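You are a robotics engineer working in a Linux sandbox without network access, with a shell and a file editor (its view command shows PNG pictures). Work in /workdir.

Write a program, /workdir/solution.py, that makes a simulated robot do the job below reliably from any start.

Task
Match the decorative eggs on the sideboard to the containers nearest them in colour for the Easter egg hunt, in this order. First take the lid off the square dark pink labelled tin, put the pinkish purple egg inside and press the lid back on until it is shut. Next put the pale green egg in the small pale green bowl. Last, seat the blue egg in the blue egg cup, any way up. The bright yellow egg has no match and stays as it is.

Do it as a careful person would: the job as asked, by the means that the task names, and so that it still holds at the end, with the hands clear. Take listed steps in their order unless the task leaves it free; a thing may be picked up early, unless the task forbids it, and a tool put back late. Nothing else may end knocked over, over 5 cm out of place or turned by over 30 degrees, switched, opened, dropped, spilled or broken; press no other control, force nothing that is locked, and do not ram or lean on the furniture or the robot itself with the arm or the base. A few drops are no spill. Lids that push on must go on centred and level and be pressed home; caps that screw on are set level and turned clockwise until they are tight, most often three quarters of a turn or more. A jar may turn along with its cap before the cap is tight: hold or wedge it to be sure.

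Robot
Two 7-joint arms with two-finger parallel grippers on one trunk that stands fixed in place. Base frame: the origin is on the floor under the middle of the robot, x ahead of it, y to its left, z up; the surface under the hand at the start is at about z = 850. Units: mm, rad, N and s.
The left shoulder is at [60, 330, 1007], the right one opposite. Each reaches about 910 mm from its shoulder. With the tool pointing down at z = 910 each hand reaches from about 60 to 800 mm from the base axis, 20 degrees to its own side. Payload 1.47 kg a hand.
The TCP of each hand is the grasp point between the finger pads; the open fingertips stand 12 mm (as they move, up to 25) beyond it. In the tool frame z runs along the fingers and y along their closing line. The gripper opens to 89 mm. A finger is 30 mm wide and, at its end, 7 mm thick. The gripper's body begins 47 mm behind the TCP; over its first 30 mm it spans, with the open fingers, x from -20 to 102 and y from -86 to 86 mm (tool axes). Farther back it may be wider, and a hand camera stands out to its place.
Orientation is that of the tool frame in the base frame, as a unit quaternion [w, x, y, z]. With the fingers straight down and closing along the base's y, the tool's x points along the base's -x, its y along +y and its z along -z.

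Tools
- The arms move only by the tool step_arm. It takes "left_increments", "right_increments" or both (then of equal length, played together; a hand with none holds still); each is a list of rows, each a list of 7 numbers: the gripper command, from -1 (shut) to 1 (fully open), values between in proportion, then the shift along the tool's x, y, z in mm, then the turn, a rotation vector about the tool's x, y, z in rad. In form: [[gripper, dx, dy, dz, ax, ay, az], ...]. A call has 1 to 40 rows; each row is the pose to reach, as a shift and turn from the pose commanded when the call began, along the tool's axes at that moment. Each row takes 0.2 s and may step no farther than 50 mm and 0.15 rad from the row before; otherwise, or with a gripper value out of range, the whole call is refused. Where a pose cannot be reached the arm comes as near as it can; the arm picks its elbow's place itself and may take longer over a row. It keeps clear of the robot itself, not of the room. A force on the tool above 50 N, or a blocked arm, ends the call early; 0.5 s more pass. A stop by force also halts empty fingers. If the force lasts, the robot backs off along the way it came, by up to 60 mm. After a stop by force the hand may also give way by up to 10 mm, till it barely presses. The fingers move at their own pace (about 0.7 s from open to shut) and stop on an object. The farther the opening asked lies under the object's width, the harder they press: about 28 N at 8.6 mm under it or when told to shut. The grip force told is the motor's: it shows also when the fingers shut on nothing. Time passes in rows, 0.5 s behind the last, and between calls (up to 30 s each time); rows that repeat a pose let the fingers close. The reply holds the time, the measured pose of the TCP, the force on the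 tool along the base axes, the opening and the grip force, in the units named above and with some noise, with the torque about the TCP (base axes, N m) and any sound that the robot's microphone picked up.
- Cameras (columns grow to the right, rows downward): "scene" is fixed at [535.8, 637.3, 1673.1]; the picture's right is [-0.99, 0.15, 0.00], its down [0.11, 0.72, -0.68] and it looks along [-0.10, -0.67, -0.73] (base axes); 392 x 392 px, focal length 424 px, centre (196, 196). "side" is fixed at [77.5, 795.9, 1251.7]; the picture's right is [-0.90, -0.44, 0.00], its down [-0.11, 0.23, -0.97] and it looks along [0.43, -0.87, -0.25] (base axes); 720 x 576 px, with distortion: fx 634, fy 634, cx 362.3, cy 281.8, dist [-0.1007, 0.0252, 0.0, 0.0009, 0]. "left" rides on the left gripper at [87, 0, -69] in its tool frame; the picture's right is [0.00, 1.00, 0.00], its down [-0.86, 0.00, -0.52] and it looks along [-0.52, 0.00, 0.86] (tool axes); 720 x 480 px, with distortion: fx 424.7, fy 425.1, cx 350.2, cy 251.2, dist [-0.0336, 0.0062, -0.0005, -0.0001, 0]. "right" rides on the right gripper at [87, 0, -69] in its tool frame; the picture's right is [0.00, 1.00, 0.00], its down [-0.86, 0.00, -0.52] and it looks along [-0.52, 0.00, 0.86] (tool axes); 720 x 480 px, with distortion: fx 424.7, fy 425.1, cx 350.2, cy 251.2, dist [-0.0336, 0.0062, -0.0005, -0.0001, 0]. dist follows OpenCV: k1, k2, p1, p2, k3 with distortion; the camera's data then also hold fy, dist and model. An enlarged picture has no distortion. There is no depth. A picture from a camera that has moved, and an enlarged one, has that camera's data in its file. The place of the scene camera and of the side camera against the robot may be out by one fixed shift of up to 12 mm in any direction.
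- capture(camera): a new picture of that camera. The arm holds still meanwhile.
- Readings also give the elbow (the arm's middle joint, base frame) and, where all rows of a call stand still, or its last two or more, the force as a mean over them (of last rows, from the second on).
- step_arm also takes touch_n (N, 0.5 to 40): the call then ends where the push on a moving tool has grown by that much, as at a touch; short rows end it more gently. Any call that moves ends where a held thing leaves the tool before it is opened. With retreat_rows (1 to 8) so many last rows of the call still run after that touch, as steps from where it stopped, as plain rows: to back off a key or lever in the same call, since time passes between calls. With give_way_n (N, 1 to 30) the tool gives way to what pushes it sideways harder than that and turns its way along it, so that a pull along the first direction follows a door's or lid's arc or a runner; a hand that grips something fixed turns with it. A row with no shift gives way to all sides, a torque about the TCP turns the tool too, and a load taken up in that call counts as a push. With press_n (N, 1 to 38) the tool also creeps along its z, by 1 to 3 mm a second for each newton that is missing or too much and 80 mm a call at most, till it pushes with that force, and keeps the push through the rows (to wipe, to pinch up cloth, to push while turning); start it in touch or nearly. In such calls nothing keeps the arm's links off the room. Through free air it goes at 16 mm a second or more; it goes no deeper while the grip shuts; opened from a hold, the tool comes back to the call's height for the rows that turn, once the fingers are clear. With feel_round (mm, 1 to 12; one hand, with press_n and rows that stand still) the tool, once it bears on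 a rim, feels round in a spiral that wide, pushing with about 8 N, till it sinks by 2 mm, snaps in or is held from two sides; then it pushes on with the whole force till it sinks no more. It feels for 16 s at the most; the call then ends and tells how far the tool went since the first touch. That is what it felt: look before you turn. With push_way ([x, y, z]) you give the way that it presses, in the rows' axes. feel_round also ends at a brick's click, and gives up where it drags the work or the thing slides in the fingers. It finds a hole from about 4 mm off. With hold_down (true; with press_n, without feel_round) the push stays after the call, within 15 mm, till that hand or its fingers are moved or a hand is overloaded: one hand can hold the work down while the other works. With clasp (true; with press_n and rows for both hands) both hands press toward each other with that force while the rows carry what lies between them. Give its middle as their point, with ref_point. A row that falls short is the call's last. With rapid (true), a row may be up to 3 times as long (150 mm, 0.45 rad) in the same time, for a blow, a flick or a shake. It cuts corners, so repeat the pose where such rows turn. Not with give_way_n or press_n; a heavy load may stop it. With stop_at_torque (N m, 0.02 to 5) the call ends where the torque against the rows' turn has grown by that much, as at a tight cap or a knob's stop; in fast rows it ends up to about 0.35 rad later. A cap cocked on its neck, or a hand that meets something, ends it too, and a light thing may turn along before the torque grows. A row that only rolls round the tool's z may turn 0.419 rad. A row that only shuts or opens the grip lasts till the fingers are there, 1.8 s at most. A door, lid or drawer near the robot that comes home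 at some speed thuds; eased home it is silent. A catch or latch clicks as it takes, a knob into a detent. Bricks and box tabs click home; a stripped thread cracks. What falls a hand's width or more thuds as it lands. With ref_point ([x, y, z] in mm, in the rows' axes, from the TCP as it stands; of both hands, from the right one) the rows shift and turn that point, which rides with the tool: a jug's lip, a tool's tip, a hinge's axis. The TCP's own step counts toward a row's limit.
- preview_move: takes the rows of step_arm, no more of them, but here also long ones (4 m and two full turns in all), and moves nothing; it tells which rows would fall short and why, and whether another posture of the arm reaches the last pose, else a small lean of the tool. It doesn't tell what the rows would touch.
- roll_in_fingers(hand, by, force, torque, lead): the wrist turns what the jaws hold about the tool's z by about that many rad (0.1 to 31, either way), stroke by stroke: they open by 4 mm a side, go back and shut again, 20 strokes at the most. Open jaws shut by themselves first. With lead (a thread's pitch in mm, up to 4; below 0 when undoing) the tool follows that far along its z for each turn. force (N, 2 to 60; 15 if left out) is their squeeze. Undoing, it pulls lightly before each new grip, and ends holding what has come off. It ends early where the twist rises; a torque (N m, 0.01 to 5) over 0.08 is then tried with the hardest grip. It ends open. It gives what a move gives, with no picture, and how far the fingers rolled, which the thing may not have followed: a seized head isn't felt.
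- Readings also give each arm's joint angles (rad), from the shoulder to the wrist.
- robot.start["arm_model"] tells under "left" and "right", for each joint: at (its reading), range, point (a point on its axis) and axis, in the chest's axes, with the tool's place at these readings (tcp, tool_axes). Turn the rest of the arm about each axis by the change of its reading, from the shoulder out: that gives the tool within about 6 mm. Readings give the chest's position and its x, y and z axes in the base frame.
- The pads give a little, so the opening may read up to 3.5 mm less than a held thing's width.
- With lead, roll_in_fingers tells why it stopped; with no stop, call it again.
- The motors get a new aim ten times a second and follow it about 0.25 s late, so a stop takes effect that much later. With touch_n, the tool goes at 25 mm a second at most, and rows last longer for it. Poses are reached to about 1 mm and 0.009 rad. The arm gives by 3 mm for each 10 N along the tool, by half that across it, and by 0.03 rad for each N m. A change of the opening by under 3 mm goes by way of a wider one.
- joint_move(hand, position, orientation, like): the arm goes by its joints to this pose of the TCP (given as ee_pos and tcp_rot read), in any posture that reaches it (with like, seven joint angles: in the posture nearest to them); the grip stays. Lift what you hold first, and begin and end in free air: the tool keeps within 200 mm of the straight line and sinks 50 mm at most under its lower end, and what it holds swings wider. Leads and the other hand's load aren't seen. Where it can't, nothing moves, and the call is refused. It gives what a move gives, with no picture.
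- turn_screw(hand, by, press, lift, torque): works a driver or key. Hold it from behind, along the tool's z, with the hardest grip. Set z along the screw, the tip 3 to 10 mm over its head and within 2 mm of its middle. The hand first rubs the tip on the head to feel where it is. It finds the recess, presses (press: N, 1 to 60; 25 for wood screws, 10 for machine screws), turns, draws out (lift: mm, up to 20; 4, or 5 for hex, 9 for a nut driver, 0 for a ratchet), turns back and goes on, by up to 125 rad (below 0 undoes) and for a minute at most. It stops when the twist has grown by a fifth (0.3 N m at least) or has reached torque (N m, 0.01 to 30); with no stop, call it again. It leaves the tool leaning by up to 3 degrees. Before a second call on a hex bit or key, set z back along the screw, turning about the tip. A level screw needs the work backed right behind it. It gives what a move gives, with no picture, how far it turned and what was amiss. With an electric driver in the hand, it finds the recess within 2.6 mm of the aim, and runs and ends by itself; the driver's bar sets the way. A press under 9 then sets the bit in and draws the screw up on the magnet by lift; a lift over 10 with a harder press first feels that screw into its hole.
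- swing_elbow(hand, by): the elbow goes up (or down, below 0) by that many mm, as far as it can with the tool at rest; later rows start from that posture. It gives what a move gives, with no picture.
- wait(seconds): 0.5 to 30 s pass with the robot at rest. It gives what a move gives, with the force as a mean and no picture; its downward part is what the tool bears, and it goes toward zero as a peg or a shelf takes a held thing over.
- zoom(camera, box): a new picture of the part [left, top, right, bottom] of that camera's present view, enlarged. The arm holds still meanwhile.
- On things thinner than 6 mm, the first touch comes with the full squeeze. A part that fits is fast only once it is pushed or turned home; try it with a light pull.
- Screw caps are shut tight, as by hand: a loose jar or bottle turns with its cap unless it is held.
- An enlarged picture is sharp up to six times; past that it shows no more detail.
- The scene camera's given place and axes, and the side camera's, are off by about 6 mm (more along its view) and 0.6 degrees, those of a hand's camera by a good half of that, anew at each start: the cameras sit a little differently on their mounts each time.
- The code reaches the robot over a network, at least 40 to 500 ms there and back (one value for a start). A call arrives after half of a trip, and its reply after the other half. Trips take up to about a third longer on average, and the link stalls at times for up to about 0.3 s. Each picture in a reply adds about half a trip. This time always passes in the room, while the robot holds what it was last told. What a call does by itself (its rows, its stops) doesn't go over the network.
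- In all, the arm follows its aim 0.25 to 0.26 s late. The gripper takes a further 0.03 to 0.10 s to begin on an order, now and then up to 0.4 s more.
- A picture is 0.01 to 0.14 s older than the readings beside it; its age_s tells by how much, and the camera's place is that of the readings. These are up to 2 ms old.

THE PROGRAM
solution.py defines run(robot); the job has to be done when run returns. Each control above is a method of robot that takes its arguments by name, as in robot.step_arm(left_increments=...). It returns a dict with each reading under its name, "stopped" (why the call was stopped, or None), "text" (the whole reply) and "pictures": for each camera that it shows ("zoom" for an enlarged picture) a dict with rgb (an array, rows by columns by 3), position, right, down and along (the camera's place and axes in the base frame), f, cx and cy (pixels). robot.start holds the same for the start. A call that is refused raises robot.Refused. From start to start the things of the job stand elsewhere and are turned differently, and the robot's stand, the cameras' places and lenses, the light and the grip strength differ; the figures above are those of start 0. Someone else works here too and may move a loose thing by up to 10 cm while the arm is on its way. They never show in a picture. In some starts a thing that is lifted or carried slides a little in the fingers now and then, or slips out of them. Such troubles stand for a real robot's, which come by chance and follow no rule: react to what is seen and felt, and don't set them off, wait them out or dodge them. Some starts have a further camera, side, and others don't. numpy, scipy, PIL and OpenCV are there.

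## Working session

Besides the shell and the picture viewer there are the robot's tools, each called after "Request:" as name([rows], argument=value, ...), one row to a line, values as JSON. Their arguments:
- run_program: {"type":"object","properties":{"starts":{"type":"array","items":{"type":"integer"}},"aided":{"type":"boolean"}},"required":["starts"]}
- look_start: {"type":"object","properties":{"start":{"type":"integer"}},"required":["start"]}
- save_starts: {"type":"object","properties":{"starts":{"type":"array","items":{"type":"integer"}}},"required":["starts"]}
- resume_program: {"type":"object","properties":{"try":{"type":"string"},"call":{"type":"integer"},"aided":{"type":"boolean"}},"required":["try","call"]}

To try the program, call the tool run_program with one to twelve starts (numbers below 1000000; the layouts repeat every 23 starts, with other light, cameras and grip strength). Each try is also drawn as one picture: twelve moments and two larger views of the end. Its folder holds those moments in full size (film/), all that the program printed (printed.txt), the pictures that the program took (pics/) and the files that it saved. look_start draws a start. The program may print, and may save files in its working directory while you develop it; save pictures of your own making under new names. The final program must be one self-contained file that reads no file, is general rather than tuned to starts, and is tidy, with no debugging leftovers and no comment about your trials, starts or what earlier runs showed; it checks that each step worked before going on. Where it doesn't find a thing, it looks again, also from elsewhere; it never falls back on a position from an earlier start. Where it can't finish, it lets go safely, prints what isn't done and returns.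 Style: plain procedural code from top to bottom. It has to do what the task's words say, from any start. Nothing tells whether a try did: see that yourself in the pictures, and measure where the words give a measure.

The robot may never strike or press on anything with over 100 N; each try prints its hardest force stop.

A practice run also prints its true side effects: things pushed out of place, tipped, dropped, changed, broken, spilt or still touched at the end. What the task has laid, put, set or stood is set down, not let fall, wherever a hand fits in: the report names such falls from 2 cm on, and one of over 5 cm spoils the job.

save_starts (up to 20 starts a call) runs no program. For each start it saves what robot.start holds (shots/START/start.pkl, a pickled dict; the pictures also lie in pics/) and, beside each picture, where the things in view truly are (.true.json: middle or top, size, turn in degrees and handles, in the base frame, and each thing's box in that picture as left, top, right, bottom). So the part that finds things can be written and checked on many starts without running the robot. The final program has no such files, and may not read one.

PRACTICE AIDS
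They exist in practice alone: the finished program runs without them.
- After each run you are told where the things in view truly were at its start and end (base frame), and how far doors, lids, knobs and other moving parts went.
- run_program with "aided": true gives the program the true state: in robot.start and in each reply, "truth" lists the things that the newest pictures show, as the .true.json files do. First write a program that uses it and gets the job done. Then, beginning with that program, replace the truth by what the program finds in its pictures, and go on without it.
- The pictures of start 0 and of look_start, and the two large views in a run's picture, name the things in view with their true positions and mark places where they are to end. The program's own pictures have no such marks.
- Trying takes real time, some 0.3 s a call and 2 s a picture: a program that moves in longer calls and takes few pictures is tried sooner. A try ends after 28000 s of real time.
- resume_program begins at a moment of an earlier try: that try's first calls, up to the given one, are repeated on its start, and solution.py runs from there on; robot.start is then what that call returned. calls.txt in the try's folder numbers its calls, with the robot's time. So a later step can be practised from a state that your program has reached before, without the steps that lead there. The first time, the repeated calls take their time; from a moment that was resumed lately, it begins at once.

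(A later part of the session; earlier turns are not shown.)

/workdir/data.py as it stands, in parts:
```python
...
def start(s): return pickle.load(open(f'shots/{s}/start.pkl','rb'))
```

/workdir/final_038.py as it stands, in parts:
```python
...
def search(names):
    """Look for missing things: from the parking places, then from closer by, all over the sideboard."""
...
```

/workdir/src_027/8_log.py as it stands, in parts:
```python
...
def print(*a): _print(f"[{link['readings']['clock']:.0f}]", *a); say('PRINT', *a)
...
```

```bash
cd /workdir && cat src/4_task.py
```

```text
# ---------------------------------------------------------------- ways to look, grip and let go
# An option is a hover pose, an end pose that is reached from it in a straight line, and a cost.

def viewpoints(point, distance, elevations, azimuths):
    """Options from which a hand camera looks at a point; the first elevation is the best."""
    options = []
    for elevation, azimuth in itertools.product(elevations, azimuths):
        rotation = frame(azimuth, elevation - 31)
        pose = point - rotation @ (LENS + distance * LENS_AXES[2]), rotation
        options.append((pose, pose, abs(elevation - elevations[0]) / 30))
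    return options


def finger_drop(rotation, opening):
    """Height of the fingers' lowest corner over the TCP."""
    return fingertip(opening) * rotation[2, 2] - 15 * abs(rotation[2, 0]) - (opening / 2 + 10) * abs(rotation[2, 1])


def lid_grip_height(rotation):
    """Height of the TCP over the lid's lower edge, when the fingers end just short of that."""
    return 2 - finger_drop(rotation, LID_WIDTH)


def lid_grips(place, seat):
    """Options to grip the lid by its sides, where its lower edge is this high over the sideboard."""
    options = []
    for k, pitch, draw in itertools.product(range(4), range(60, 121, 10), (0, 1)):
        rotation = frame(place[3] + k * np.pi / 2, pitch)
        position = place[:3] + (seat + lid_grip_height(rotation)) * UP
        hover = position + 65 * UP - 35 * draw * heading(place[3] + k * np.pi / 2)
        options.append(((hover, rotation), (position, rotation), abs(pitch - 90) / 40 + 0.3 * draw))
    return options


def tin_holds(place, hand):
    """Options to hold the tin under its lid, from the hand's own side rather than from the far one."""
    options = []
    stances = (25, 20, 58), (15, 16, 60), (8, 16, 68), (35, 25, 52), (135, -30, 48), (145, -27, 58)
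    for k, (pitch, short, height) in itertools.product(range(4), stances):
        azimuth = place[3] + k * np.pi / 2
        position, rotation = place[:3] - short * heading(azimuth) + height * UP, frame(azimuth, pitch)
        cost = 0.5 * (pitch > 90) + 6 * max(0, SIDES[hand] * rotation[1, 2])
        options.append(((position - 55 * rotation[:, 2], rotation), (position, rotation), cost))
    return options


def lid_releases(hold, place, seat=LID_SEAT):
    """Options that bring a lid, held like this, level and square onto the tin or the sideboard."""
    (offset, axes), options = hold, []
    for k in range(4):
        rotation = turn((place[3] + k * np.pi / 2) * UP) @ axes.T
        position = place[:3] + seat * UP - rotation @ offset
        # From a hover that is drawn back, the camera sees the tin's whole rim past the lid.
        lifts = [-rotation @ [40, 0, 95], -rotation @ [35, 0, 60], 50 * UP] if seat else [50 * UP]
        options += [((position + lift, rotation), (position, rotation), cost) for cost, lift in enumerate(lifts)]
    return options


def egg_grips(name, place):
    """Options to grip an egg: best across its axis and amid the pads; in a tight spot, askew or off their middle."""
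    width, lying = EGGS[name][0], place[4] > 1
    depth, best = {"pink": (7, 90), "green": (12, 75), "blue": (11, 115)}[name]
    stances = (0, 0), (0.25, 0), (-0.25, 0), (0, 8), (0, -8)
    options = []
    for k, pitch, (roll, aside) in itertools.product(range(24), range(best % 10 + 20, 146, 10), stances):
        askew = abs(np.sin(k * np.pi / 12)) * lying
        rotation = frame(place[3] + k * np.pi / 12, pitch) @ turn([roll, 0, 0])
        position = place[:3] - rotation @ [aside, 0, fingertip(width) - depth]
        position[2] = max(position[2], TABLE + 3 - finger_drop(rotation, width))
        hover = position - 50 * rotation[:, 2] + 35 * UP
        cost = abs(pitch - best) / 60 + 4 * abs(roll) + abs(aside) / 2 + 2 * askew
        options.append(((hover, rotation), (position, rotation), cost + 5 * (name != "green" and askew > 0.3)))
    return options


def egg_releases(name, hold, home, place):
    """Options that leave an egg, held like this, in a container or on the sideboard."""
    (offset, axes), width, options = hold, EGGS[name][0], []
    if home == "open tin" and abs(axes[1, 2]) > 0.55:
        return []
    if home == "open tin":
        # The fingers fit into the tin across its corners, and share the room with an egg that is off their middle.
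        for k, pitch in itertools.product(range(4), (90, 82, 98, 75, 105)):
            rotation = frame(place[3] + np.pi / 4 + k * np.pi / 2, pitch)
            position = place[:3] + (TIN_HEIGHT - 20) * UP - rotation @ [0.3 * offset[0], 0, 4 + abs(pitch - 90) / 3]
            options.append(((position - 85 * rotation[:, 2], rotation), (position, rotation), abs(pitch - 90) / 10))
        return options
    for k, pitch in itertools.product(range(24), range(15, 146, 10)):
        rotation = frame(k * np.pi / 12, pitch)
        centre, upright = rotation @ offset, (rotation @ axes)[2, 2]
        if home != "cup" and 40 < pitch < 120:
            bottom = (SHAPES[name][0] @ (rotation @ axes).T)[:, 2].min() + centre[2]
            height = BOWL_FLOOR * (home == "bowl") - min(bottom, finger_drop(rotation, width))
            lifts, cost = [80 * UP], abs(pitch - 75) / 60 + 4 * min(abs(upright), 1.1 - upright) * (home == "table")
        elif home == "cup" and abs(upright) > 0.95:
            # From a hover that is drawn back, the camera sees the cup past the egg.
            height = CUP_HEIGHT + 1 - finger_drop(rotation, width)
            lifts = [max(0, 40 + draw * rotation[2, 2]) * UP - draw * rotation[:, 2] for draw in (90, 55)]
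            cost = 20 * (1 - abs(upright)) + 0.3 * (upright > 0)
        else:
            continue
        position = place[:3] - centre * [1, 1, 0] + height * UP
        options += [((position + lift, rotation), (position, rotation), cost + k) for k, lift in enumerate(lifts)]
    return options


# ---------------------------------------------------------------- finding and reaching

def park(hand):
    """Take an empty hand out of the way, to where its camera overlooks the sideboard."""
    side = SIDES[hand]
    poses = [(np.array([x, side * y, TABLE + 420]), frame(np.pi + side * yaw, 90))
             for x, y, yaw in itertools.product((230, 190), (230, 300), (0, 0.3, -0.3))]
    if not arms[hand]["load"] and all(pose_gap(tool_pose(hand), pose) > 10 for pose in poses):
        options = [(pose, pose, 0.1 * k) for k, pose in enumerate(poses)]
        travel(hand, rank(hand, options, arms[hand]["opening"]))


def overview():
    """Park the hands and look at the sideboard with both cameras."""
    for hand in HANDS:
        park(hand)
    for hand in HANDS:
        look(hand)


def inspect(point, distance, azimuths):
    """Look down at a point with the handier empty hand. Gives the view, or None where there is no room."""
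    options = viewpoints(point, distance, (80, 65), azimuths)
    ranks = {hand: rank(hand, options, arms[hand]["opening"]) for hand in HANDS if not arms[hand]["load"]}
    hand = best_hand(ranks)
    try:
        travel(hand, ranks[hand])
    except NoWay:
        return None
    return look(hand)


def best_hand(ranks):
    return max(ranks, key=lambda hand: ranks[hand][0][3] if ranks[hand] else -np.inf)


def known(name):
    return any(form in things for form in forms(name))


def search(names):
    """Look for missing things: from the parking places, then from closer by, all over the sideboard."""
    if all(map(known, names)):
        return
    near = min((tool_pose(hand)[0] for hand in HANDS), key=lambda position: position[2])
    overview()
    points = [np.array([link["wall"] - depth, y, TABLE]) for depth in (110, 330) for y in (-400, -200, 0, 200, 400)]
    for point in sorted(points, key=lambda point: np.linalg.norm(point - near)):
        if all(map(known, names)):
            break
        inspect(point, 350, np.arange(12) * np.pi / 6)
    for hand in HANDS:
        park(hand)


def require(*names):
    """Search for these things if need be; it is trouble if one is not found."""
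    search(names)
    for name in names:
        if name not in things:
            raise Trouble(f"the {name if name in TINS else title(name)} is nowhere to be seen")


def nearest_option(options, pose):
    """The option whose end is most like a pose, if it is much like it."""
    best = min(options, key=lambda option: pose_gap(option[1], pose), default=None)
    return best if best and pose_gap(best[1], pose) < 20 else None


def approach(hands, name, options_at, opening, goal=None, sequel=None):
    """Hover at a thing with the handier of these hands, and see it from there.

    Gives the hand and its end pose for where the thing is now. The sequel ranks the moves to the
    goal that can follow an option.
    """
    touching, blind = (name, "table"), []
    for _ in range(6):
        require(name, goal or name)
        options = [(hover, end, cost + 2 * sum(pose_gap(hover, pose) < 40 for pose in blind))
                   for hover, end, cost in options_at(things[name])]
        ranks = {hand: rank(hand, options, opening, touching) for hand in hands}
        if sequel:
            ranks = {hand: rank_with_sequel(ranks[hand], lambda entry: sequel(hand, options[entry[0]], entry))
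                     for hand in hands}
        hand = best_hand(ranks)
        if not ranks[hand]:
            raise NoWay(f"there is no room for a hand at the {title(name)}")
        if pose_gap(tool_pose(other_hand(hand)), options[ranks[hand][0][0]][0]) < 350:
            park(other_hand(hand))
        if not arms[hand]["load"] and abs(arms[hand]["opening"] - opening) > 2:
            set_fingers(hand, opening)
        hover, end, _ = options[travel(hand, ranks[hand])]
        if name not in look(hand, name)["seen"]:
            blind.append(hover)
            lose(name)
            continue
        fresh = nearest_option(options_at(things[name]), end)
        if fresh:
            way = [[part[None] for part in pose] for pose in (hover, fresh[1])]
            if follow(hand, posture(hand)[None], *way, opening, touching)[1] > 0.5:
                arms[hand]["way out"] = [hover]
                return hand, fresh[1]
    raise Trouble(f"the {title(name)} does not stay where it was seen")


def grasp(hand, name, least, most):
    """Shut the fingers on a thing and check its width."""
    if not least < set_fingers(hand, least - 10) < most:
        raise Trouble(f"the fingers missed the {title(name)}")


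def take_hold(hand, name, place):
    """What the fingers have gripped, and so centred between them, becomes the hand's load."""
    offset, axes = held_like((tool_pose(hand)[0], arms[hand]["aim"][1]), pose_of(place))
    arms[hand].update(load=name, hold=(offset * [1, 0, 1], axes))


def take_up(hand, name, place):
    """Lift what the fingers have gripped, and see how it sits in them."""
    take_hold(hand, name, place)
    withdraw(hand)
    look(hand)


def lay_down(hand):
    """Lay a hand's load on a part of the sideboard near by that a fresh look shows to be free."""
    overview()
    name, hold, near = arms[hand]["load"], arms[hand]["hold"], tool_pose(hand)[0]
    spots = [np.array([x, y, TABLE]) for x in link["wall"] - TABLE_DEPTH + np.arange(85, 360, 30)
             for y in near[1] + np.arange(-300, 301, 30)]
    rooms = np.min([distance_to(other, place, np.array(spots) + 15 * UP) for other, place in things.items()], axis=0)
    costs = np.linalg.norm((spots - near)[:, :2], axis=1) / 100 + np.maximum(0, 120 - rooms) / 15
    options = []
    for k in [k for k in np.argsort(costs) if rooms[k] > 70][:40 if name == "lid" else 6]:
        if name == "lid":
            ways = [way for place in resting_places(name, *spots[k][:2])[::2] for way in lid_releases(hold, place, 0)]
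        else:
            ways = egg_releases(name, hold, "table", spots[k])
        options += [(hover, end, cost + costs[k]) for hover, end, cost in ways]
    hover, end, _ = options[travel(hand, rank(hand, options, min(OPEN, arms[hand]["opening"] + 10), ("table",)))]
    arms[hand]["way out"] = [hover]
    if glide(hand, end[0] - 20 * UP, end[1], pace=4, touch=2) and tool_pose(hand)[0][2] > end[0][2] + 20:
        raise Trouble(f"the {title(name)} came down on something")
    set_fingers(hand, min(OPEN, arms[hand]["opening"] + 10))
    withdraw(hand)
    look(hand)


# ---------------------------------------------------------------- the job

def close_on_lid(hand, position, rotation):
    if glide(hand, position, rotation, touch=4):
        raise Trouble("a finger came down on the lid")
    grasp(hand, "lid", LID_WIDTH - 5, LID_WIDTH + 3)


def grip_lid(name, seat, *sequel):
    """Grip the lid where it sits or lies. Gives the hand."""
    hand, end = approach(HANDS, name, lambda place: lid_grips(place, seat), OPEN, *sequel)
    arms[hand]["way out"].append((end[0] + 28 * UP, end[1]))
    glide(hand, *arms[hand]["way out"][-1])
    close_on_lid(hand, *end)
    return hand


def grip_tin(hand, hover, end):
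    arms[hand]["way out"] = [hover]
    if glide(hand, *end, touch=4):
        raise Trouble("a finger met the tin")
    grasp(hand, "tin", TIN_WIDTH - 4, TIN_WIDTH + 3)


def lid_is_fast(hand):
    """Lift the gripped lid a little: a lid that is shut takes the tin along, which is then set down again."""
    glide(hand, tool_pose(hand)[0] + 7 * UP, arms[hand]["aim"][1], pace=2)
    fast = burden(hand) > TIN_WEIGHT / 2
    if fast:
        shift(hand, -40 * UP, pace=2, touch=5)
    return fast


def keep_lid(hand):
    """The lid that a hand has gripped on the tin is loose, and so becomes its load."""
    remember("open tin", things["shut tin"])
    (position, rotation), place = tool_pose(hand), things["open tin"].copy()
    place[2] = position[2] - lid_grip_height(rotation)
    take_hold(hand, "lid", place)


def pull_lid_off():
    """One hand pulls the lid up while the other holds the tin down."""
    def holds_beside(hand, _, entry):
        partner = np.array([entry[2], 0.6 * entry[2] + 0.4 * entry[1]])
        return rank(other_hand(hand), tin_holds(things["shut tin"], other_hand(hand)), OPEN, ("shut tin",), partner)

    hand = grip_lid("shut tin", LID_SEAT, "shut tin", holds_beside)
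    helper, (position, rotation) = other_hand(hand), tool_pose(hand)
    holds = tin_holds(things["shut tin"], helper)
    raised = solve(hand, posture(hand)[None], position + 28 * UP, rotation, 5)[0][0]
    set_fingers(helper, OPEN)
    ranked = rank(helper, holds, OPEN, ("shut tin",), np.array([posture(hand), raised]))
    grip_tin(helper, *holds[travel(helper, ranked)][:2])
    link["lid pulled"] = True
    shift(hand, 22 * UP, pace=4)
    set_fingers(helper, OPEN)
    if link["readings"][hand + "_gripper_width"] < LID_WIDTH - 5 or lid_is_fast(hand):
        raise Trouble("the lid does not come off")
    keep_lid(hand)
    withdraw(helper)
    park(helper)
    withdraw(hand)


def open_tin():
    """Take the lid off, lay it down and see that the tin is open."""
    if "pink" in done:
        return
    search(["shut tin"])
    if "open tin" not in things and not holder("lid"):
        pull_lid_off()
    if holder("lid"):
        lay_down(holder("lid"))
        overview()
    require("open tin")


def within_reach(name):
    """The worth of the best grip that each hand has on an egg, if it has one."""
    ranks = [rank(hand, egg_grips(name, things[name]), EGGS[name][0] + 24, (name, "table")) for hand in HANDS]
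    return [ranked[0][3] for ranked in ranks if ranked]


def make_room(name):
    """Shift the tin a little, so that a hand gets at an egg beside it."""
    require("shut tin")
    tin, moves = things["shut tin"], []
    for move in [TIN_SHIFT * heading(k * np.pi / 6) for k in range(12)]:
        things["shut tin"] = tin + np.append(move, [0, 0])
        middle = things["shut tin"][:3] + 15 * UP
        room = min(*(distance_to(other, things[other], middle) for other in things if other != "shut tin"),
                   link["wall"] - middle[0], middle[0] - link["wall"] + TABLE_DEPTH)
        if room > 62:
            moves += [(worth, *move) for worth in within_reach(name)]
    things["shut tin"] = tin
    if not moves:
        raise NoWay(f"there is no room for a hand at the {title(name)}")
    hand = grip_lid("shut tin", LID_SEAT)
    shift(hand, 5 * UP, pace=2)
    shift(hand, np.array(max(moves)[1:]), pace=5)
    shift(hand, -8 * UP, pace=1.5, touch=8)
    set_fingers(hand, OPEN)
    things["shut tin"] = tin + np.append(max(moves)[1:], [0, 0])
    position, rotation = tool_pose(hand)
    arms[hand]["way out"] = [(position + 65 * UP, rotation)]
    withdraw(hand)
    look(hand)
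    overview()


def pick_egg(name, *sequel):
    """Grip an egg and lift it."""
    width, length = EGGS[name]
    hand, end = approach(HANDS, name, lambda place: egg_grips(name, place), width + 24, *sequel)
    glide(hand, (arms[hand]["aim"][0] + end[0]) / 2, end[1])
    if glide(hand, *end, touch=3):
        raise Trouble(f"a finger met something at the {title(name)}")
    grasp(hand, name, width - 5, length + 3)
    take_up(hand, name, things.pop(name))


def set_egg_in(name):
    """Lower a held egg into its container and let it go. Gives the view from above afterwards."""
    def releases(place):
        return egg_releases(name, arms[hand]["hold"], home, place)

    hand, home = holder(name), HOMES[name]
    end = approach((hand,), home, releases, EGGS[name][0])[1]
    rise = 25 * (UP if home == "cup" else -end[1][:, 2])
    if glide(hand, end[0] + rise, end[1], touch=3):
        raise NoWay(f"the {title(name)} met the rim of the {title(home)}")
    arms[hand]["way out"].append(arms[hand]["aim"])
    look(hand, home)
    option = nearest_option(releases(things[home]), end) if home in things else None
    if not option:
        raise Trouble(f"the {title(home)} or the {title(name)} has moved")
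    if home == "cup":
        end = option[1]
        glide(hand, end[0] + rise, end[1])
    if glide(hand, end[0] - 6 * UP * (home == "bowl"), end[1], pace=4, touch=2):
        if tool_pose(hand)[0][2] > end[0][2] + 10:
            raise NoWay(f"the {title(name)} met the rim of the {title(home)}")
        shift(hand, UP)
    set_fingers(hand, arms[hand]["opening"] + (5 if home == "open tin" else 10))
    withdraw(hand)
    return look(hand)


def seen_at_home(name):
    """Look into an egg's container from above, from two sides if need be."""
    for side in (0, np.pi):
        require(HOMES[name])
        view = inspect(things[HOMES[name]][:3] + 40 * UP, 260, side + np.arange(6) * np.pi / 6)
        if view and HOMES[name] in view["seen"] and name not in things and egg_inside(view, name):
            return True
    return False


def move_egg(name):
    """Pick an egg up, set it in its container and see that it is there."""
    def releases_after(hand, option, _):
        hold = held_like(option[1], pose_of(things[name]))
        return rank(hand, egg_releases(name, hold, home, things[home]), EGGS[name][0], (home, "table"))

    home = HOMES[name]
    if name in done:
        return
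    if not holder(name):
        if name not in things and seen_at_home(name):
            done.add(name)
            overview()
            return
        require(home, name)
        if "lid" in done and not within_reach(name):
            make_room(name)
        try:
            pick_egg(name, home, releases_after)
        except NoWay:
            # No one grip does for both the egg and its container: change the grip on the sideboard.
            pick_egg(name)
            lay_down(holder(name))
            pick_egg(name, home, releases_after)
    view = set_egg_in(name)
    if name in things or not (home in things and egg_inside(view, name) or seen_at_home(name)):
        search([name])
        if name in things:
            raise Trouble(f"the {title(name)} did not stay in the {title(home)}")
        print(f"Not confirmed: {GOALS[name]}. It was let go there and shows nowhere else.")
    done.add(name)
    overview()


def set_lid_on():
    """Pick the lid up, and tap lightly till it slips over the tin's rim. Gives the hand."""
    def releases_after(hand, option, _):
        options = lid_releases(held_like(option[1], pose_of(things["lid"])), things["open tin"])
        return rank(hand, options, LID_WIDTH, ("open tin",))

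    if not holder("lid"):
        take_up(grip_lid("lid", 0, "open tin", releases_after), "lid", things.pop("lid"))
    hand = holder("lid")
    seated, rotation = approach((hand,), "open tin", lambda tin: lid_releases(arms[hand]["hold"], tin), LID_WIDTH)[1]
    arms[hand]["way out"].append((seated + 30 * UP, rotation))
    rim = TIN_HEIGHT - LID_SEAT + 1   # where the lid meets the rim; higher once it has slid in the fingers
    for along, across, twist in TAPS:
        position = seated + along * np.cross(UP, rotation[:, 1]) + across * rotation[:, 1]
        glide(hand, position + (rim + 5) * UP, turn(twist * UP) @ rotation, pace=10)
        shift(hand, -16 * UP, pace=3, touch=3)
        height = tool_pose(hand)[0][2] - seated[2]
        if height < rim - 8:
            arms[hand]["load"] = None
            remember("shut tin", things["open tin"])
            return hand
        rim = np.clip(height, rim, 26)
    raise NoWay("the lid does not go over the rim")


def press_lid(hand):
    """Press the lid home by its sides, or else with shut fingers on its top. Gives whether it is fast."""
    shift(hand, -12 * UP, pace=2, touch=16)
    if lid_is_fast(hand):
        return True
    if not shift(hand, -12 * UP, pace=2, touch=3):
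        return False
    rotation, seat = arms[hand]["aim"][1], things["shut tin"][:3] + LID_SEAT * UP
    over = seat - fingertip(0) * rotation[:, 2] * [1, 1, 0] + (LID_HEIGHT + 20 - finger_drop(rotation, 0)) * UP
    set_fingers(hand, OPEN)
    glide(hand, over, rotation)
    set_fingers(hand, 0)
    shift(hand, -35 * UP, pace=2, touch=25)
    glide(hand, over, rotation)
    set_fingers(hand, OPEN)
    close_on_lid(hand, seat + lid_grip_height(rotation) * UP, rotation)
    return lid_is_fast(hand)


def shut_tin():
    """Set the lid on the tin and press it home; a lid that is found on the tin is tried with a light pull."""
    if "lid" in done:
        return
    search(["open tin"])
    if "shut tin" in things:
        hand = grip_lid("shut tin", LID_SEAT)
        fast = lid_is_fast(hand)
    else:
        hand = set_lid_on()
        fast = press_lid(hand)
    if not fast:
        keep_lid(hand)
        raise NoWay("the lid is not shut")
    set_fingers(hand, OPEN)
    withdraw(hand)
    look(hand)
    overview()
    require("shut tin")
    done.add("lid")


def prepare(robot):
    """Set up the models of the arms."""
    for store in (things, missing, done, link):
        store.clear()
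    link.update({"robot": robot, "readings": robot.start, "lid pulled": False})
    for hand in HANDS:
        model = {key: np.array(value, float) for key, value in robot.start["arm_model"][hand].items()}
        model["chest"] = np.array(robot.start["chest position"], float)
        chain = np.vstack([model["point"][:1], model["point"], model["tcp"]])
        model["sense"] = np.sign(((chain[2:] - chain[:-2]) * model["axis"]).sum(1))
        arms[hand] = {"model": model, "opening": robot.start[hand + "_gripper_width"], "command": 1.0,
                      "load": None, "aim": tool_pose(hand), "way out": []}


def calibrate(pictures):
    """Learn the hand cameras' mounts and colours, the wall and the things. Gives whether the pictures were clear."""
    qualities = []
    for hand in HANDS:
        mount, quality = fit_mount(pictures[hand], arms[hand]["opening"])
        arms[hand].update(mount=mount, cast=colour_cast(pictures[hand]["rgb"]))
        qualities.append(quality)
    views = [make_view(hand, pictures[hand]) for hand in HANDS[::-1]]
    link["wall"] = find_wall(views)
    if min(qualities) < 0.35 or not link["wall"]:
        return False
    for view in views:
        recognise(view)
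    return True


def survey():
    """Find the sideboard and all that stands on it; where a picture is unclear, from farther back."""
    pictures = link["robot"].start["pictures"]
    for _ in range(ATTEMPTS):
        if calibrate(pictures):
            overview()
            search([name for name in SHAPES if name != "lid"])
            return
        for hand in HANDS:
            shift(hand, np.array([-30, 15 * SIDES[hand], 0]))
        pictures = {hand: link["robot"].capture(camera=hand)["pictures"][hand] for hand in HANDS}
    raise Trouble("the sideboard does not show clearly")


def back_off(let_go):
    """After trouble the hands let go of what they have not lifted, or of everything, and go back the way they came."""
    for hand in sorted(HANDS, key=lambda each: tool_pose(each)[0][2]):
        if arms[hand]["way out"] and not arms[hand]["load"]:
            set_fingers(hand, min(OPEN, link["readings"][hand + "_gripper_width"] + 12))
        withdraw(hand)
    link["robot"].wait(seconds=3)   # what has fallen must come to rest before it is looked for
    for hand in HANDS:
        if let_go and arms[hand]["load"]:
            lay_down(hand)
    overview()


def do_job():
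    """Take the steps in their order; after trouble, back off and go on with the first that isn't done."""
    steps = [open_tin, lambda: move_egg("pink"), shut_tin, lambda: move_egg("green"), lambda: move_egg("blue")]
    failures, number, trouble = [0] * len(steps), 0, None
    while done != set(GOALS) and max(failures) < ATTEMPTS:
        try:
            if trouble:
                back_off(isinstance(trouble, NoWay))
            for number, action in enumerate(steps):
                action()
        except (Trouble, link["robot"].Refused) as fresh:
            print(f"Trouble: {fresh}.")
            trouble = fresh
        failures[number] += 1
    if done != set(GOALS):
        back_off(True)


def run(robot):
    prepare(robot)
    try:
        survey()
        do_job()
    except (Trouble, robot.Refused) as trouble:
        print(f"Trouble: {trouble}.")
    for goal in GOALS:
        if goal not in done:
            print(f"Not done: {GOALS[goal]}.")
```

```bash
cd /workdir && python3 - <<'E'
from PIL import Image, ImageDraw
items=[("runs/038_start501957/pics/121_right.png"),("runs/038_start501957/pics/185_right.png"),("runs/038_start501957/pics/184_left.png"),
("runs/039_start124317/pics/177_right.png"),("runs/039_start124317/pics/235_right.png"),("runs/039_start124317/pics/234_left.png")]
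W=Image.new("RGB",(3*600,2*400))
for k,p in enumerate(items):
    im=Image.open(p).convert("RGB").resize((600,400))
    ImageDraw.Draw(im).text((5,5),p[5:],fill=(255,255,0))
    W.paste(im,((k%3)*600,(k//3)*400))
W.save("view_039.png")
E
```

```text
(no output)
```

View /workdir/view_039.png

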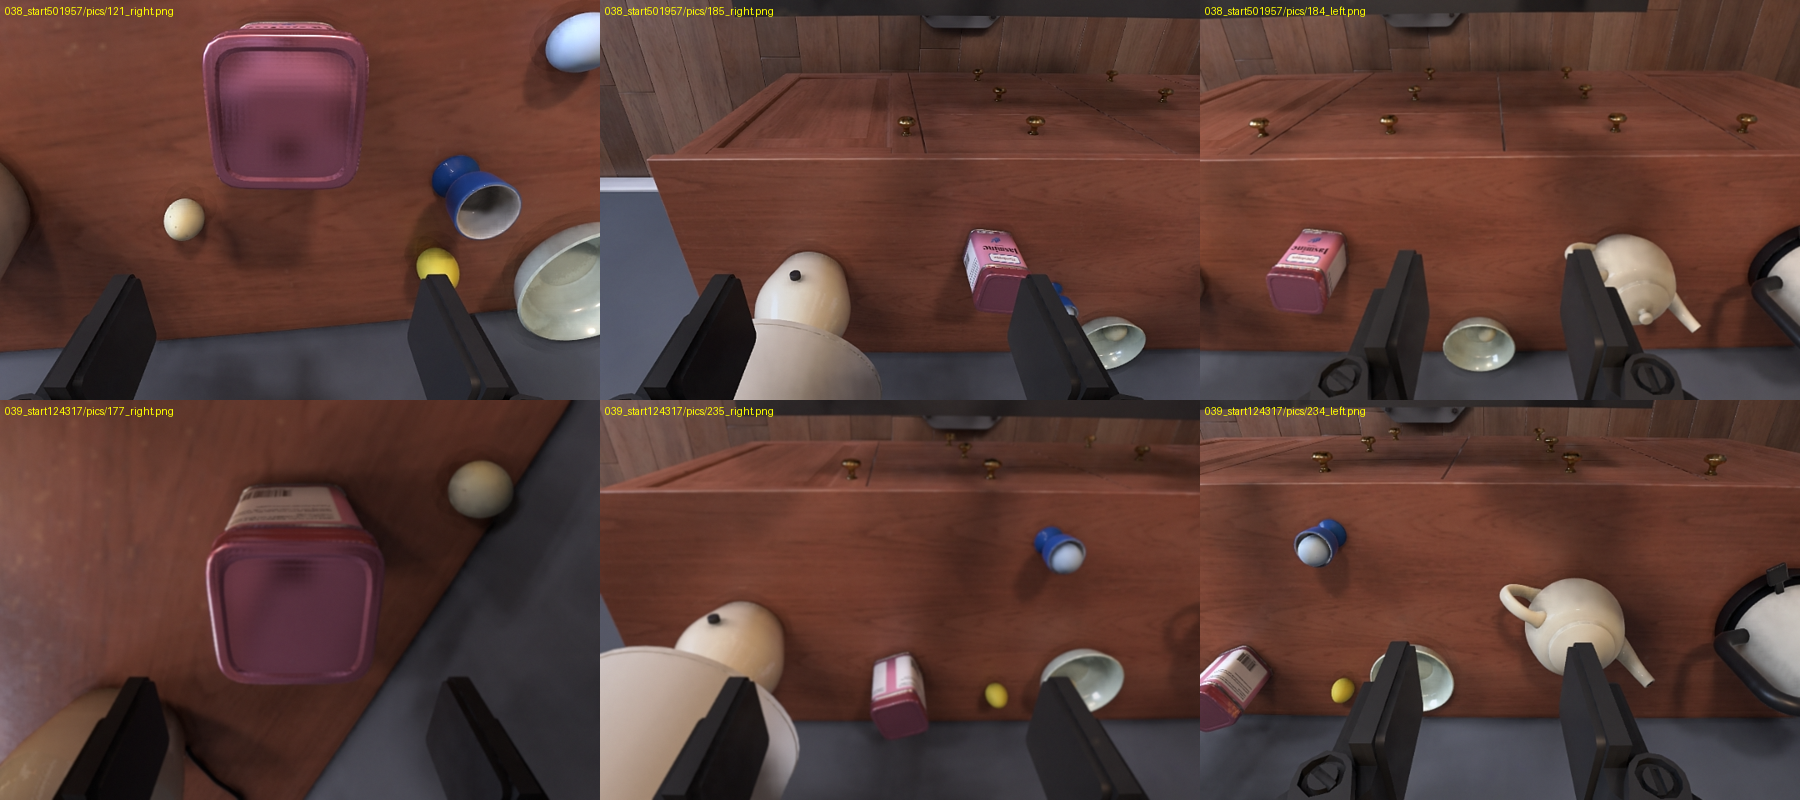

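```bash
cd /workdir; python3 -c "
import glob,re
s=sorted(int(re.search(r'start(\d+)',d).group(1))%23 for d in glob.glob('runs/03[89]_*'));print(s, sorted(set(range(23))-set(s)), 134581%23)"; grep -rl "Trouble\|Not " runs/0{25,26,27,28,29,30,31,38,39}_*/printed.txt | xargs grep -H "Trouble\|Not " | head; cat src/3_motion.py
```

```text
[0, 1, 2, 2, 3, 4, 5, 6, 7, 8, 9, 10, 11, 12, 13, 14, 15, 16, 17, 18, 19, 20, 21, 22] [] 8
runs/025_start204/printed.txt:[134] Trouble: the right arm has no free way.
runs/025_start209/printed.txt:[163] Trouble: the right hand fell short of its aim.
runs/026_start215/printed.txt:[24] Trouble: the left arm has no free way.
runs/039_start134581/printed.txt:Trouble: the left arm has no free way.

# ---------------------------------------------------------------- planning

# Room that each thing takes up, as upright prisms: half width, corner radius, bottom, top.
BULK = {"lamp": [(90, 90, 0, 220), (135, 135, 215, 320), (122, 122, 320, 425)],
        "teapot": [(75, 75, 0, 150), (130, 130, 0, 120)], "bowl": [(70, 70, 0, 46)], "cup": [(26, 26, 0, 62)],
        "shut tin": [(41, 15, 0, 116)], "open tin": [(37, 12, 0, 113)], "lid": [(41, 15, 0, 18)],
        **{name: [(26, 26, -20, 26)] for name in EGGS}}
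# Balls that fill the hand (x, y, z in the tool frame, radius) and a finger (y beyond the pad, z from the tip).
HAND_BALLS = [(0, -30, -71, 26), (0, 0, -71, 26), (0, 30, -71, 26), (0, -20, -105, 37), (0, 20, -105, 37),
              (0, -18, -138, 40), (0, 18, -138, 40), (-42, -12, -104, 22), (-42, 12, -104, 22),
              (91, 0, -82, 23), (66, 0, -101, 12), (0, 0, -175, 44)]
FINGER_BALLS = [(-11, 3.5, -4, 5), (11, 3.5, -4, 5), (-11, 3.5, -20, 5), (11, 3.5, -20, 5), (0, 6, -18, 8),
                (0, 6, -34, 10), (0, 11, -48, 9), (0, 24, -59, 10), (0, 36, -73, 11)]
UPPER_ARM = 65.0
# Balls that fill the arm: joint, way along its axis, joint and way along that axis too, radius.
ARM_BALLS = [(6, -60, 6, 0, 45), (6, -115, 6, 0, 45), (5, 0, 5, -35, 50), (5, 0, 5, 35, 50),
             (4, -70, 5, -30, 50), (4, -70, 5, 30, 50), (4, -140, 5, 0, 58), (4, -205, 5, 0, 52), (4, -270, 5, 0, 55),
             (4, -335, 5, 0, 55), (3, 0, 3, -40, UPPER_ARM), (3, 0, 3, 40, UPPER_ARM),
             (2, -60, 2, 0, UPPER_ARM), (2, -140, 2, 0, UPPER_ARM)]
FINGER_MARGIN, HAND_MARGIN, ARM_MARGIN = 4.0, 7.0, 15.0
AMPLE = 3.0                       # so many margins of room are all that a move needs
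WRIST, STRETCH = 247.0, 735.0     # the wrist's way behind the TCP, and its greatest way from the shoulder
POSTS = [(60, 330, 1007, 90), (60, -330, 1007, 90), (-110, 0, 1600, 100)]   # the robot's own: x, y, top, radius
WORK_WIDTH = 1300.0
SURVEYED, END_HEIGHT = 1080.0, 280.0   # beyond the width that is surveyed, the sideboard counts as full up to here


def frame(azimuth, pitch):
    """Tool axes with the fingers towards the azimuth and pitched down (degrees); level, the camera is on top."""
    ahead, pitch = heading(azimuth), np.radians(pitch)
    x, z = ahead * np.sin(pitch) + UP * np.cos(pitch), ahead * np.cos(pitch) - UP * np.sin(pitch)
    return np.column_stack([x, np.cross(z, x), z])


def other_hand(hand):
    return HANDS[1 - HANDS.index(hand)]


def posture(hand):
    return np.array(link["readings"][hand + "_joint angles"], float)


def tool_pose(hand):
    w, x, y, z = link["readings"][hand + "_tcp_rot"]
    return np.array(link["readings"][hand + "_ee_pos"], float), Rotation.from_quat([x, y, z, w]).as_matrix()


def kinematics(hand, postures):
    """For rows of joint angles: the tool's positions and axes, and each joint's point and axis."""
    model = arms[hand]["model"]
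    rotation, shift = np.tile(np.eye(3), (len(postures), 1, 1)), model["chest"]
    points, axes = [], []
    for point, axis, angles in zip(model["point"], model["axis"], (postures - model["at"]).T):
        points.append(rotation @ point + shift)
        axes.append(rotation @ axis)
        rotation = rotation @ turn(angles[:, None] * axis)
        shift = points[-1] - rotation @ point
    return rotation @ model["tcp"] + shift, rotation @ model["tool_axes"].T, np.stack(points, 1), np.stack(axes, 1)


def solve(hand, postures, positions, rotations, rounds):
    """Follow tool poses with the least joint motion. Gives the postures and their ease (1 is just enough)."""
    for _ in range(rounds):
        position, rotation, points, axes = kinematics(hand, postures)
        error = np.hstack([(positions - position) / 300,
                           Rotation.from_matrix(rotations @ rotation.transpose(0, 2, 1)).as_rotvec()])
        jacobian = np.concatenate([np.cross(axes, position[:, None] - points) / 300, axes], axis=2)
        square = jacobian.transpose(0, 2, 1) @ jacobian
        step = (jacobian @ np.linalg.solve(square + 1e-3 * np.eye(6), error[..., None]))[..., 0]
        postures = postures + step / np.maximum(1, 2 * abs(step).max(1, keepdims=True))
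    low, high = arms[hand]["model"]["range"].T
    ease = np.minimum(np.minimum(postures - low, high - postures).min(1) / 0.12,
                      np.sqrt(abs(np.linalg.eigvalsh(square)[:, 0])) / 0.08)
    return postures, np.where(np.linalg.norm(error, axis=1) < 0.005, ease, -1.0)


def hand_balls(hand, positions, rotations, opening):
    """The hand and its load as balls: centres for each pose, radii and margins."""
    finger = np.array(FINGER_BALLS) + [0, opening / 2, fingertip(opening), 0]
    local = np.vstack([HAND_BALLS, finger, finger * [1, -1, 1, 1]])
    if arms[hand]["load"]:
        corners = SHAPES[arms[hand]["load"]][0][::5] @ arms[hand]["hold"][1].T + arms[hand]["hold"][0]
        local = np.vstack([local, np.column_stack([corners, np.full(len(corners), 4.0)])])
    margins = np.where(np.arange(len(local)) < len(HAND_BALLS), HAND_MARGIN, FINGER_MARGIN)
    return positions[:, None] + local[:, :3] @ rotations.transpose(0, 2, 1), local[:, 3], margins


def arm_balls(hand, postures, opening):
    """The whole arm as balls: centres for each posture, radii and margins."""
    positions, rotations, points, axes = kinematics(hand, postures)
    sense = arms[hand]["model"]["sense"]
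    arm = [points[:, a] + way * sense[a] * axes[:, a] + aside * axes[:, b] for a, way, b, aside, _ in ARM_BALLS]
    centres, radii, margins = hand_balls(hand, positions, rotations, opening)
    return (np.hstack([centres, np.stack(arm, 1)]), np.append(radii, np.array(ARM_BALLS)[:, 4]),
            np.append(margins, np.full(len(arm), ARM_MARGIN)))


def distance_to(name, place, points):
    """How far points are from the room that a thing takes up."""
    local = (points - place[:3]) @ turn(place[3] * UP)
    gaps = []
    for half, corner, bottom, top in BULK[name]:
        aside = np.linalg.norm(np.maximum(abs(local[..., :2]) - (half - corner), 0), axis=-1) - corner
        above = np.maximum(bottom - local[..., 2], local[..., 2] - top)
        gaps.append(np.hypot(np.maximum(aside, 0), np.maximum(above, 0)) + np.minimum(np.maximum(aside, above), 0))
    return np.min(gaps, axis=0)


def clearance(hand, balls, touching=(), partner=None):
    """Room round each set of balls, in margins (1 is just enough). The fingers may be at what they are touching.

    The other arm counts as it stands, or in all the postures given as partner.
    """
    centres, radii, margins = balls
    ahead, aside, above = link["wall"] - centres[..., 0], abs(centres[..., 1]), centres[..., 2] - TABLE
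    ends = np.linalg.norm(np.maximum([ahead - TABLE_DEPTH, SURVEYED / 2 - aside, above - END_HEIGHT], 0), axis=0)
    gaps = np.min([ahead, WORK_WIDTH / 2 - aside, ends], axis=0)
    around = [(name, distance_to(name, place, centres)) for name, place in {**missing, **things}.items()]
    for name, gap in around + [("table", above)]:
        gaps = np.minimum(gaps, gap + 1000 * (name in touching) * (margins == FINGER_MARGIN))
    for x, y, top, radius in POSTS:
        gap = np.linalg.norm(np.minimum([x, y, top] - centres, [np.inf, np.inf, 0]), axis=-1) - radius
        gaps = np.minimum(gaps, gap + 1000 * (radii == UPPER_ARM))
    other = other_hand(hand)
    theirs, sizes, _ = arm_balls(other, posture(other)[None] if partner is None else partner, arms[other]["opening"])
    for their in theirs:
        gaps = np.minimum(gaps, (cdist(centres.reshape(-1, 3), their) - sizes).min(1).reshape(gaps.shape))
    return ((gaps - radii) / margins).min(1)


def follow(hand, postures, start, end, opening, touching, partner=None):
    """Simulate straight moves between poses. Gives the last postures and the least ease or clearance."""
    (positions, rotations), least = start, np.inf
    turns = Rotation.from_matrix(rotations.transpose(0, 2, 1) @ end[1]).as_rotvec()
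    count = 2 + int(max(np.linalg.norm(end[0] - positions, axis=1).max() / 30, abs(turns).max() / 0.15))
    for share in np.linspace(0, 1, count):
        postures, ease = solve(hand, postures, positions + share * (end[0] - positions),
                               rotations @ turn(share * turns), 4)
        room = clearance(hand, arm_balls(hand, postures, opening), touching, partner)
        least = np.minimum(least, np.minimum(ease, room))
    return postures, least


def rank(hand, options, opening, touching=(), partner=None):
    """Rank options (hover pose, end pose, cost), best first: index, hover posture, end posture, worth."""
    if not options:
        return []
    hovers, ends = ([np.array([option[k][part] for option in options]) for part in (0, 1)] for k in (0, 1))
    costs, model = np.array([option[2] for option in options]), arms[hand]["model"]
    rooms = [clearance(hand, hand_balls(hand, *poses, opening), touching, partner) for poses in (hovers, ends)]
    stretch = np.linalg.norm(ends[0] - WRIST * ends[1][..., 2] - model["point"][0] - model["chest"], axis=1)
    room = np.min(rooms + [(STRETCH - stretch) / 15], axis=0)
    seeds = chance.uniform(-1, 1, (30, 7)) * [1.1, 0.8, 1.5, 0.7, 2.8, 1.4, 3]
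    seeds = np.vstack([posture(hand), seeds + [0.7, 0, 0, 1.6, 0, 0.9, 0]])
    order = [k for k in np.argsort(costs - np.minimum(room, AMPLE)) if room[k] >= 1]
    ranked = []
    while order and not ranked:
        index, order = np.repeat(order[:40], len(seeds)), order[40:]
        goals = [part[index] for part in ends]
        postures = solve(hand, np.tile(seeds, (len(index) // len(seeds), 1)), *goals, 22)[0]
        postures, ease = solve(hand, wrap(postures), *goals, 1)
        keep = (ease >= 1) & (abs(postures[:, 2]) < 2.2)
        if not keep.any():
            continue
        index, postures = index[keep], postures[keep]
        firsts, least = follow(hand, postures, [part[index] for part in ends], [part[index] for part in hovers],
                               opening, touching, partner)
        effort = 0.1 * np.linalg.norm(firsts - posture(hand), axis=1) + np.maximum(firsts[:, 0] - 1.8, 0)
        worth = np.minimum(least, AMPLE) - costs[index] - effort
        for k in np.argsort(-worth):
            alike = [abs(entry[1] - firsts[k]).max() < 1 for entry in ranked if entry[0] == index[k]]
            if least[k] >= 1 and len(alike) < 2 and not any(alike):
                ranked.append((index[k], firsts[k], postures[k], worth[k]))
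    return ranked


def rank_with_sequel(ranked, sequel):
    """Rank anew by what can follow: the sequel of an entry gives the ranked options of the next move."""
    pairs = list(itertools.islice(((entry, after) for entry in ranked for after in sequel(entry)[:1]), 8))
    return sorted([(*entry[:3], entry[3] + after[3]) for entry, after in pairs], key=lambda entry: -entry[3])


def route(hand, goal):
    """Postures that lead to the goal with room to spare, or None. A load is kept low."""
    here, opening, (low, high) = posture(hand), arms[hand]["opening"], arms[hand]["model"]["range"].T
    drift = [-60, 60 * SIDES[hand], 140]
    shares = np.clip(chance.uniform(-0.4, 1.4, (160, 1)), 0, 1)
    sizes = chance.uniform(0.1, 1, shares.shape)
    bases, ends = here + shares * (goal - here), kinematics(hand, np.array([here, goal]))[0]
    positions = ends[0] + shares * (ends[1] - ends[0]) + sizes * chance.normal(drift, 110, (len(shares), 3))
    nodes = solve(hand, bases, positions, kinematics(hand, bases)[1], 10)[0]
    nodes = np.clip(nodes + sizes ** 2 * chance.normal(0, 0.15, nodes.shape), low + 0.1, high - 0.1)
    nodes = np.vstack([here, goal, nodes[clearance(hand, arm_balls(hand, nodes, opening)) >= AMPLE]])
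    heights = (kinematics(hand, nodes)[0][:, 2] - TABLE) / (200 if arms[hand]["load"] else 2000)
    costs = cdist(nodes, nodes, "chebyshev") + 0.5 + heights + heights[:, None]
    checked = set()
    while len(checked) < 500:
        distances, before = dijkstra(costs, indices=0, return_predecessors=True)
        if distances[1] > 1000:
            break
        chain = [1]
        while chain[0]:
            chain.insert(0, before[chain[0]])
        fresh = [leg for leg in zip(chain, chain[1:]) if leg not in checked]
        if not fresh:
            return nodes[chain]
        for a, b in fresh:
            checked.update([(a, b), (b, a)])
            way = np.linspace(nodes[a], nodes[b], 4 + int(abs(nodes[a] - nodes[b]).max() / 0.03))
            room = clearance(hand, arm_balls(hand, way, opening))
            wanted = min(AMPLE + 1, room[0], room[-1])
            blocked = room.min() < min(2.0, 0.8 * wanted, wanted - 0.1)
            costs[a, b] = costs[b, a] = costs[a, b] + (1000 if blocked else max(0, wanted - room.min()))
    return None


# ---------------------------------------------------------------- moving

def note(reply, hand, aim):
    """Keep a move's readings and the pose now commanded; notice a load that has left the fingers."""
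    link["readings"] = reply
    arms[hand]["aim"] = tool_pose(hand) if reply["stopped"] else aim
    for each in HANDS:
        load = arms[each]["load"]
        if load and reply[each + "_gripper_width"] < arms[each]["opening"] - 6:
            arms[each]["load"] = None
            raise Trouble(f"the {title(load)} has slipped out of the fingers")
    return reply["stopped"]


def step(hand, rows, aim, **options):
    """Play rows of shifts and turns that end at the aim. Gives why they were stopped, or None."""
    rows = [[arms[hand]["command"], *map(float, row)] for row in rows]
    return note(link["robot"].step_arm(**{hand + "_increments": rows}, **options), hand, aim)


def set_fingers(hand, opening):
    """Ask for an opening; gives the opening that the fingers reach."""
    arms[hand]["load"], arms[hand]["command"] = None, float(np.clip(2 * opening / OPEN - 1, -1, 1))
    step(hand, np.zeros((3, 6)), arms[hand]["aim"])
    arms[hand]["opening"] = link["readings"][hand + "_gripper_width"]
    return arms[hand]["opening"]


def burden(hand):
    """The weight that a hand bears."""
    step(hand, np.zeros((12, 6)), arms[hand]["aim"])
    return -link["readings"][hand + "_mean force"][2]


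def glide(hand, position, rotation, pace=25.0, touch=None):
    """Move straight to a pose, easing in and out. Gives True where a touch ended the move early."""
    here, axes = arms[hand]["aim"]
    move = np.concatenate([axes.T @ (position - here), Rotation.from_matrix(axes.T @ rotation).as_rotvec()])
    count = int(np.clip(1.6 * max(np.linalg.norm(move[:3]) / pace, np.linalg.norm(move[3:]) / 0.12) + 1, 2, 38))
    shares = 0.5 - 0.5 * np.cos(np.pi * np.minimum(np.arange(1, count + 2) / count, 1))
    if step(hand, shares[:, None] * move, (position, rotation), **({"touch_n": touch} if touch else {})):
        if touch:
            return True
        raise Trouble(f"the {hand} hand was stopped on its way")
    if np.linalg.norm(tool_pose(hand)[0] - position) > 5 + 0.7 * (touch or 0):
        raise Trouble(f"the {hand} hand fell short of its aim")
    return False


def shift(hand, offset, **options):
    position, rotation = arms[hand]["aim"]
    return glide(hand, position + offset, rotation, **options)


def withdraw(hand):
    """Take a hand back along the way by which it went in."""
    while arms[hand]["way out"]:
        glide(hand, *arms[hand]["way out"].pop())


def hop(hand, goal):
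    """Go a short way by the joints; what they refuse is done in halves, and at last in a straight line."""
    position, rotation = (part[0] for part in kinematics(hand, goal[None])[:2])
    x, y, z, w = Rotation.from_matrix(rotation).as_quat().tolist()
    try:
        reply = link["robot"].joint_move(hand=hand, position=position.tolist(), orientation=[w, x, y, z],
                                         like=goal.tolist())
    except link["robot"].Refused:
        if abs(goal - posture(hand)).max() > 0.3:
            hop(hand, (posture(hand) + goal) / 2)
            hop(hand, goal)
        else:
            glide(hand, position, rotation)
        return
    if note(reply, hand, (position, rotation)):
        raise Trouble(f"the {hand} hand was stopped on its way")


def go_along(hand, chain):
    """Follow a route. Gives False where the arm has strayed from it on the way."""
    for start, end in zip(chain, chain[1:]):
        stops = np.linspace(start, end, 2 + int(abs(end - start)[:6].max() / 0.7))
        for here, there in zip(stops, stops[1:]):
            if abs(posture(hand) - here).max() > 0.3:
                return False
            hop(hand, there)
    return True


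def travel(hand, ranked):
    """Go to the hover posture of the best ranked option that has a route; gives the option's index."""
    for index, goal, _, _ in ranked[:6] * 2:
        chain = route(hand, goal)
        if chain is not None and go_along(hand, chain):
            return index
    raise NoWay(f"the {hand} arm has no free way")
```

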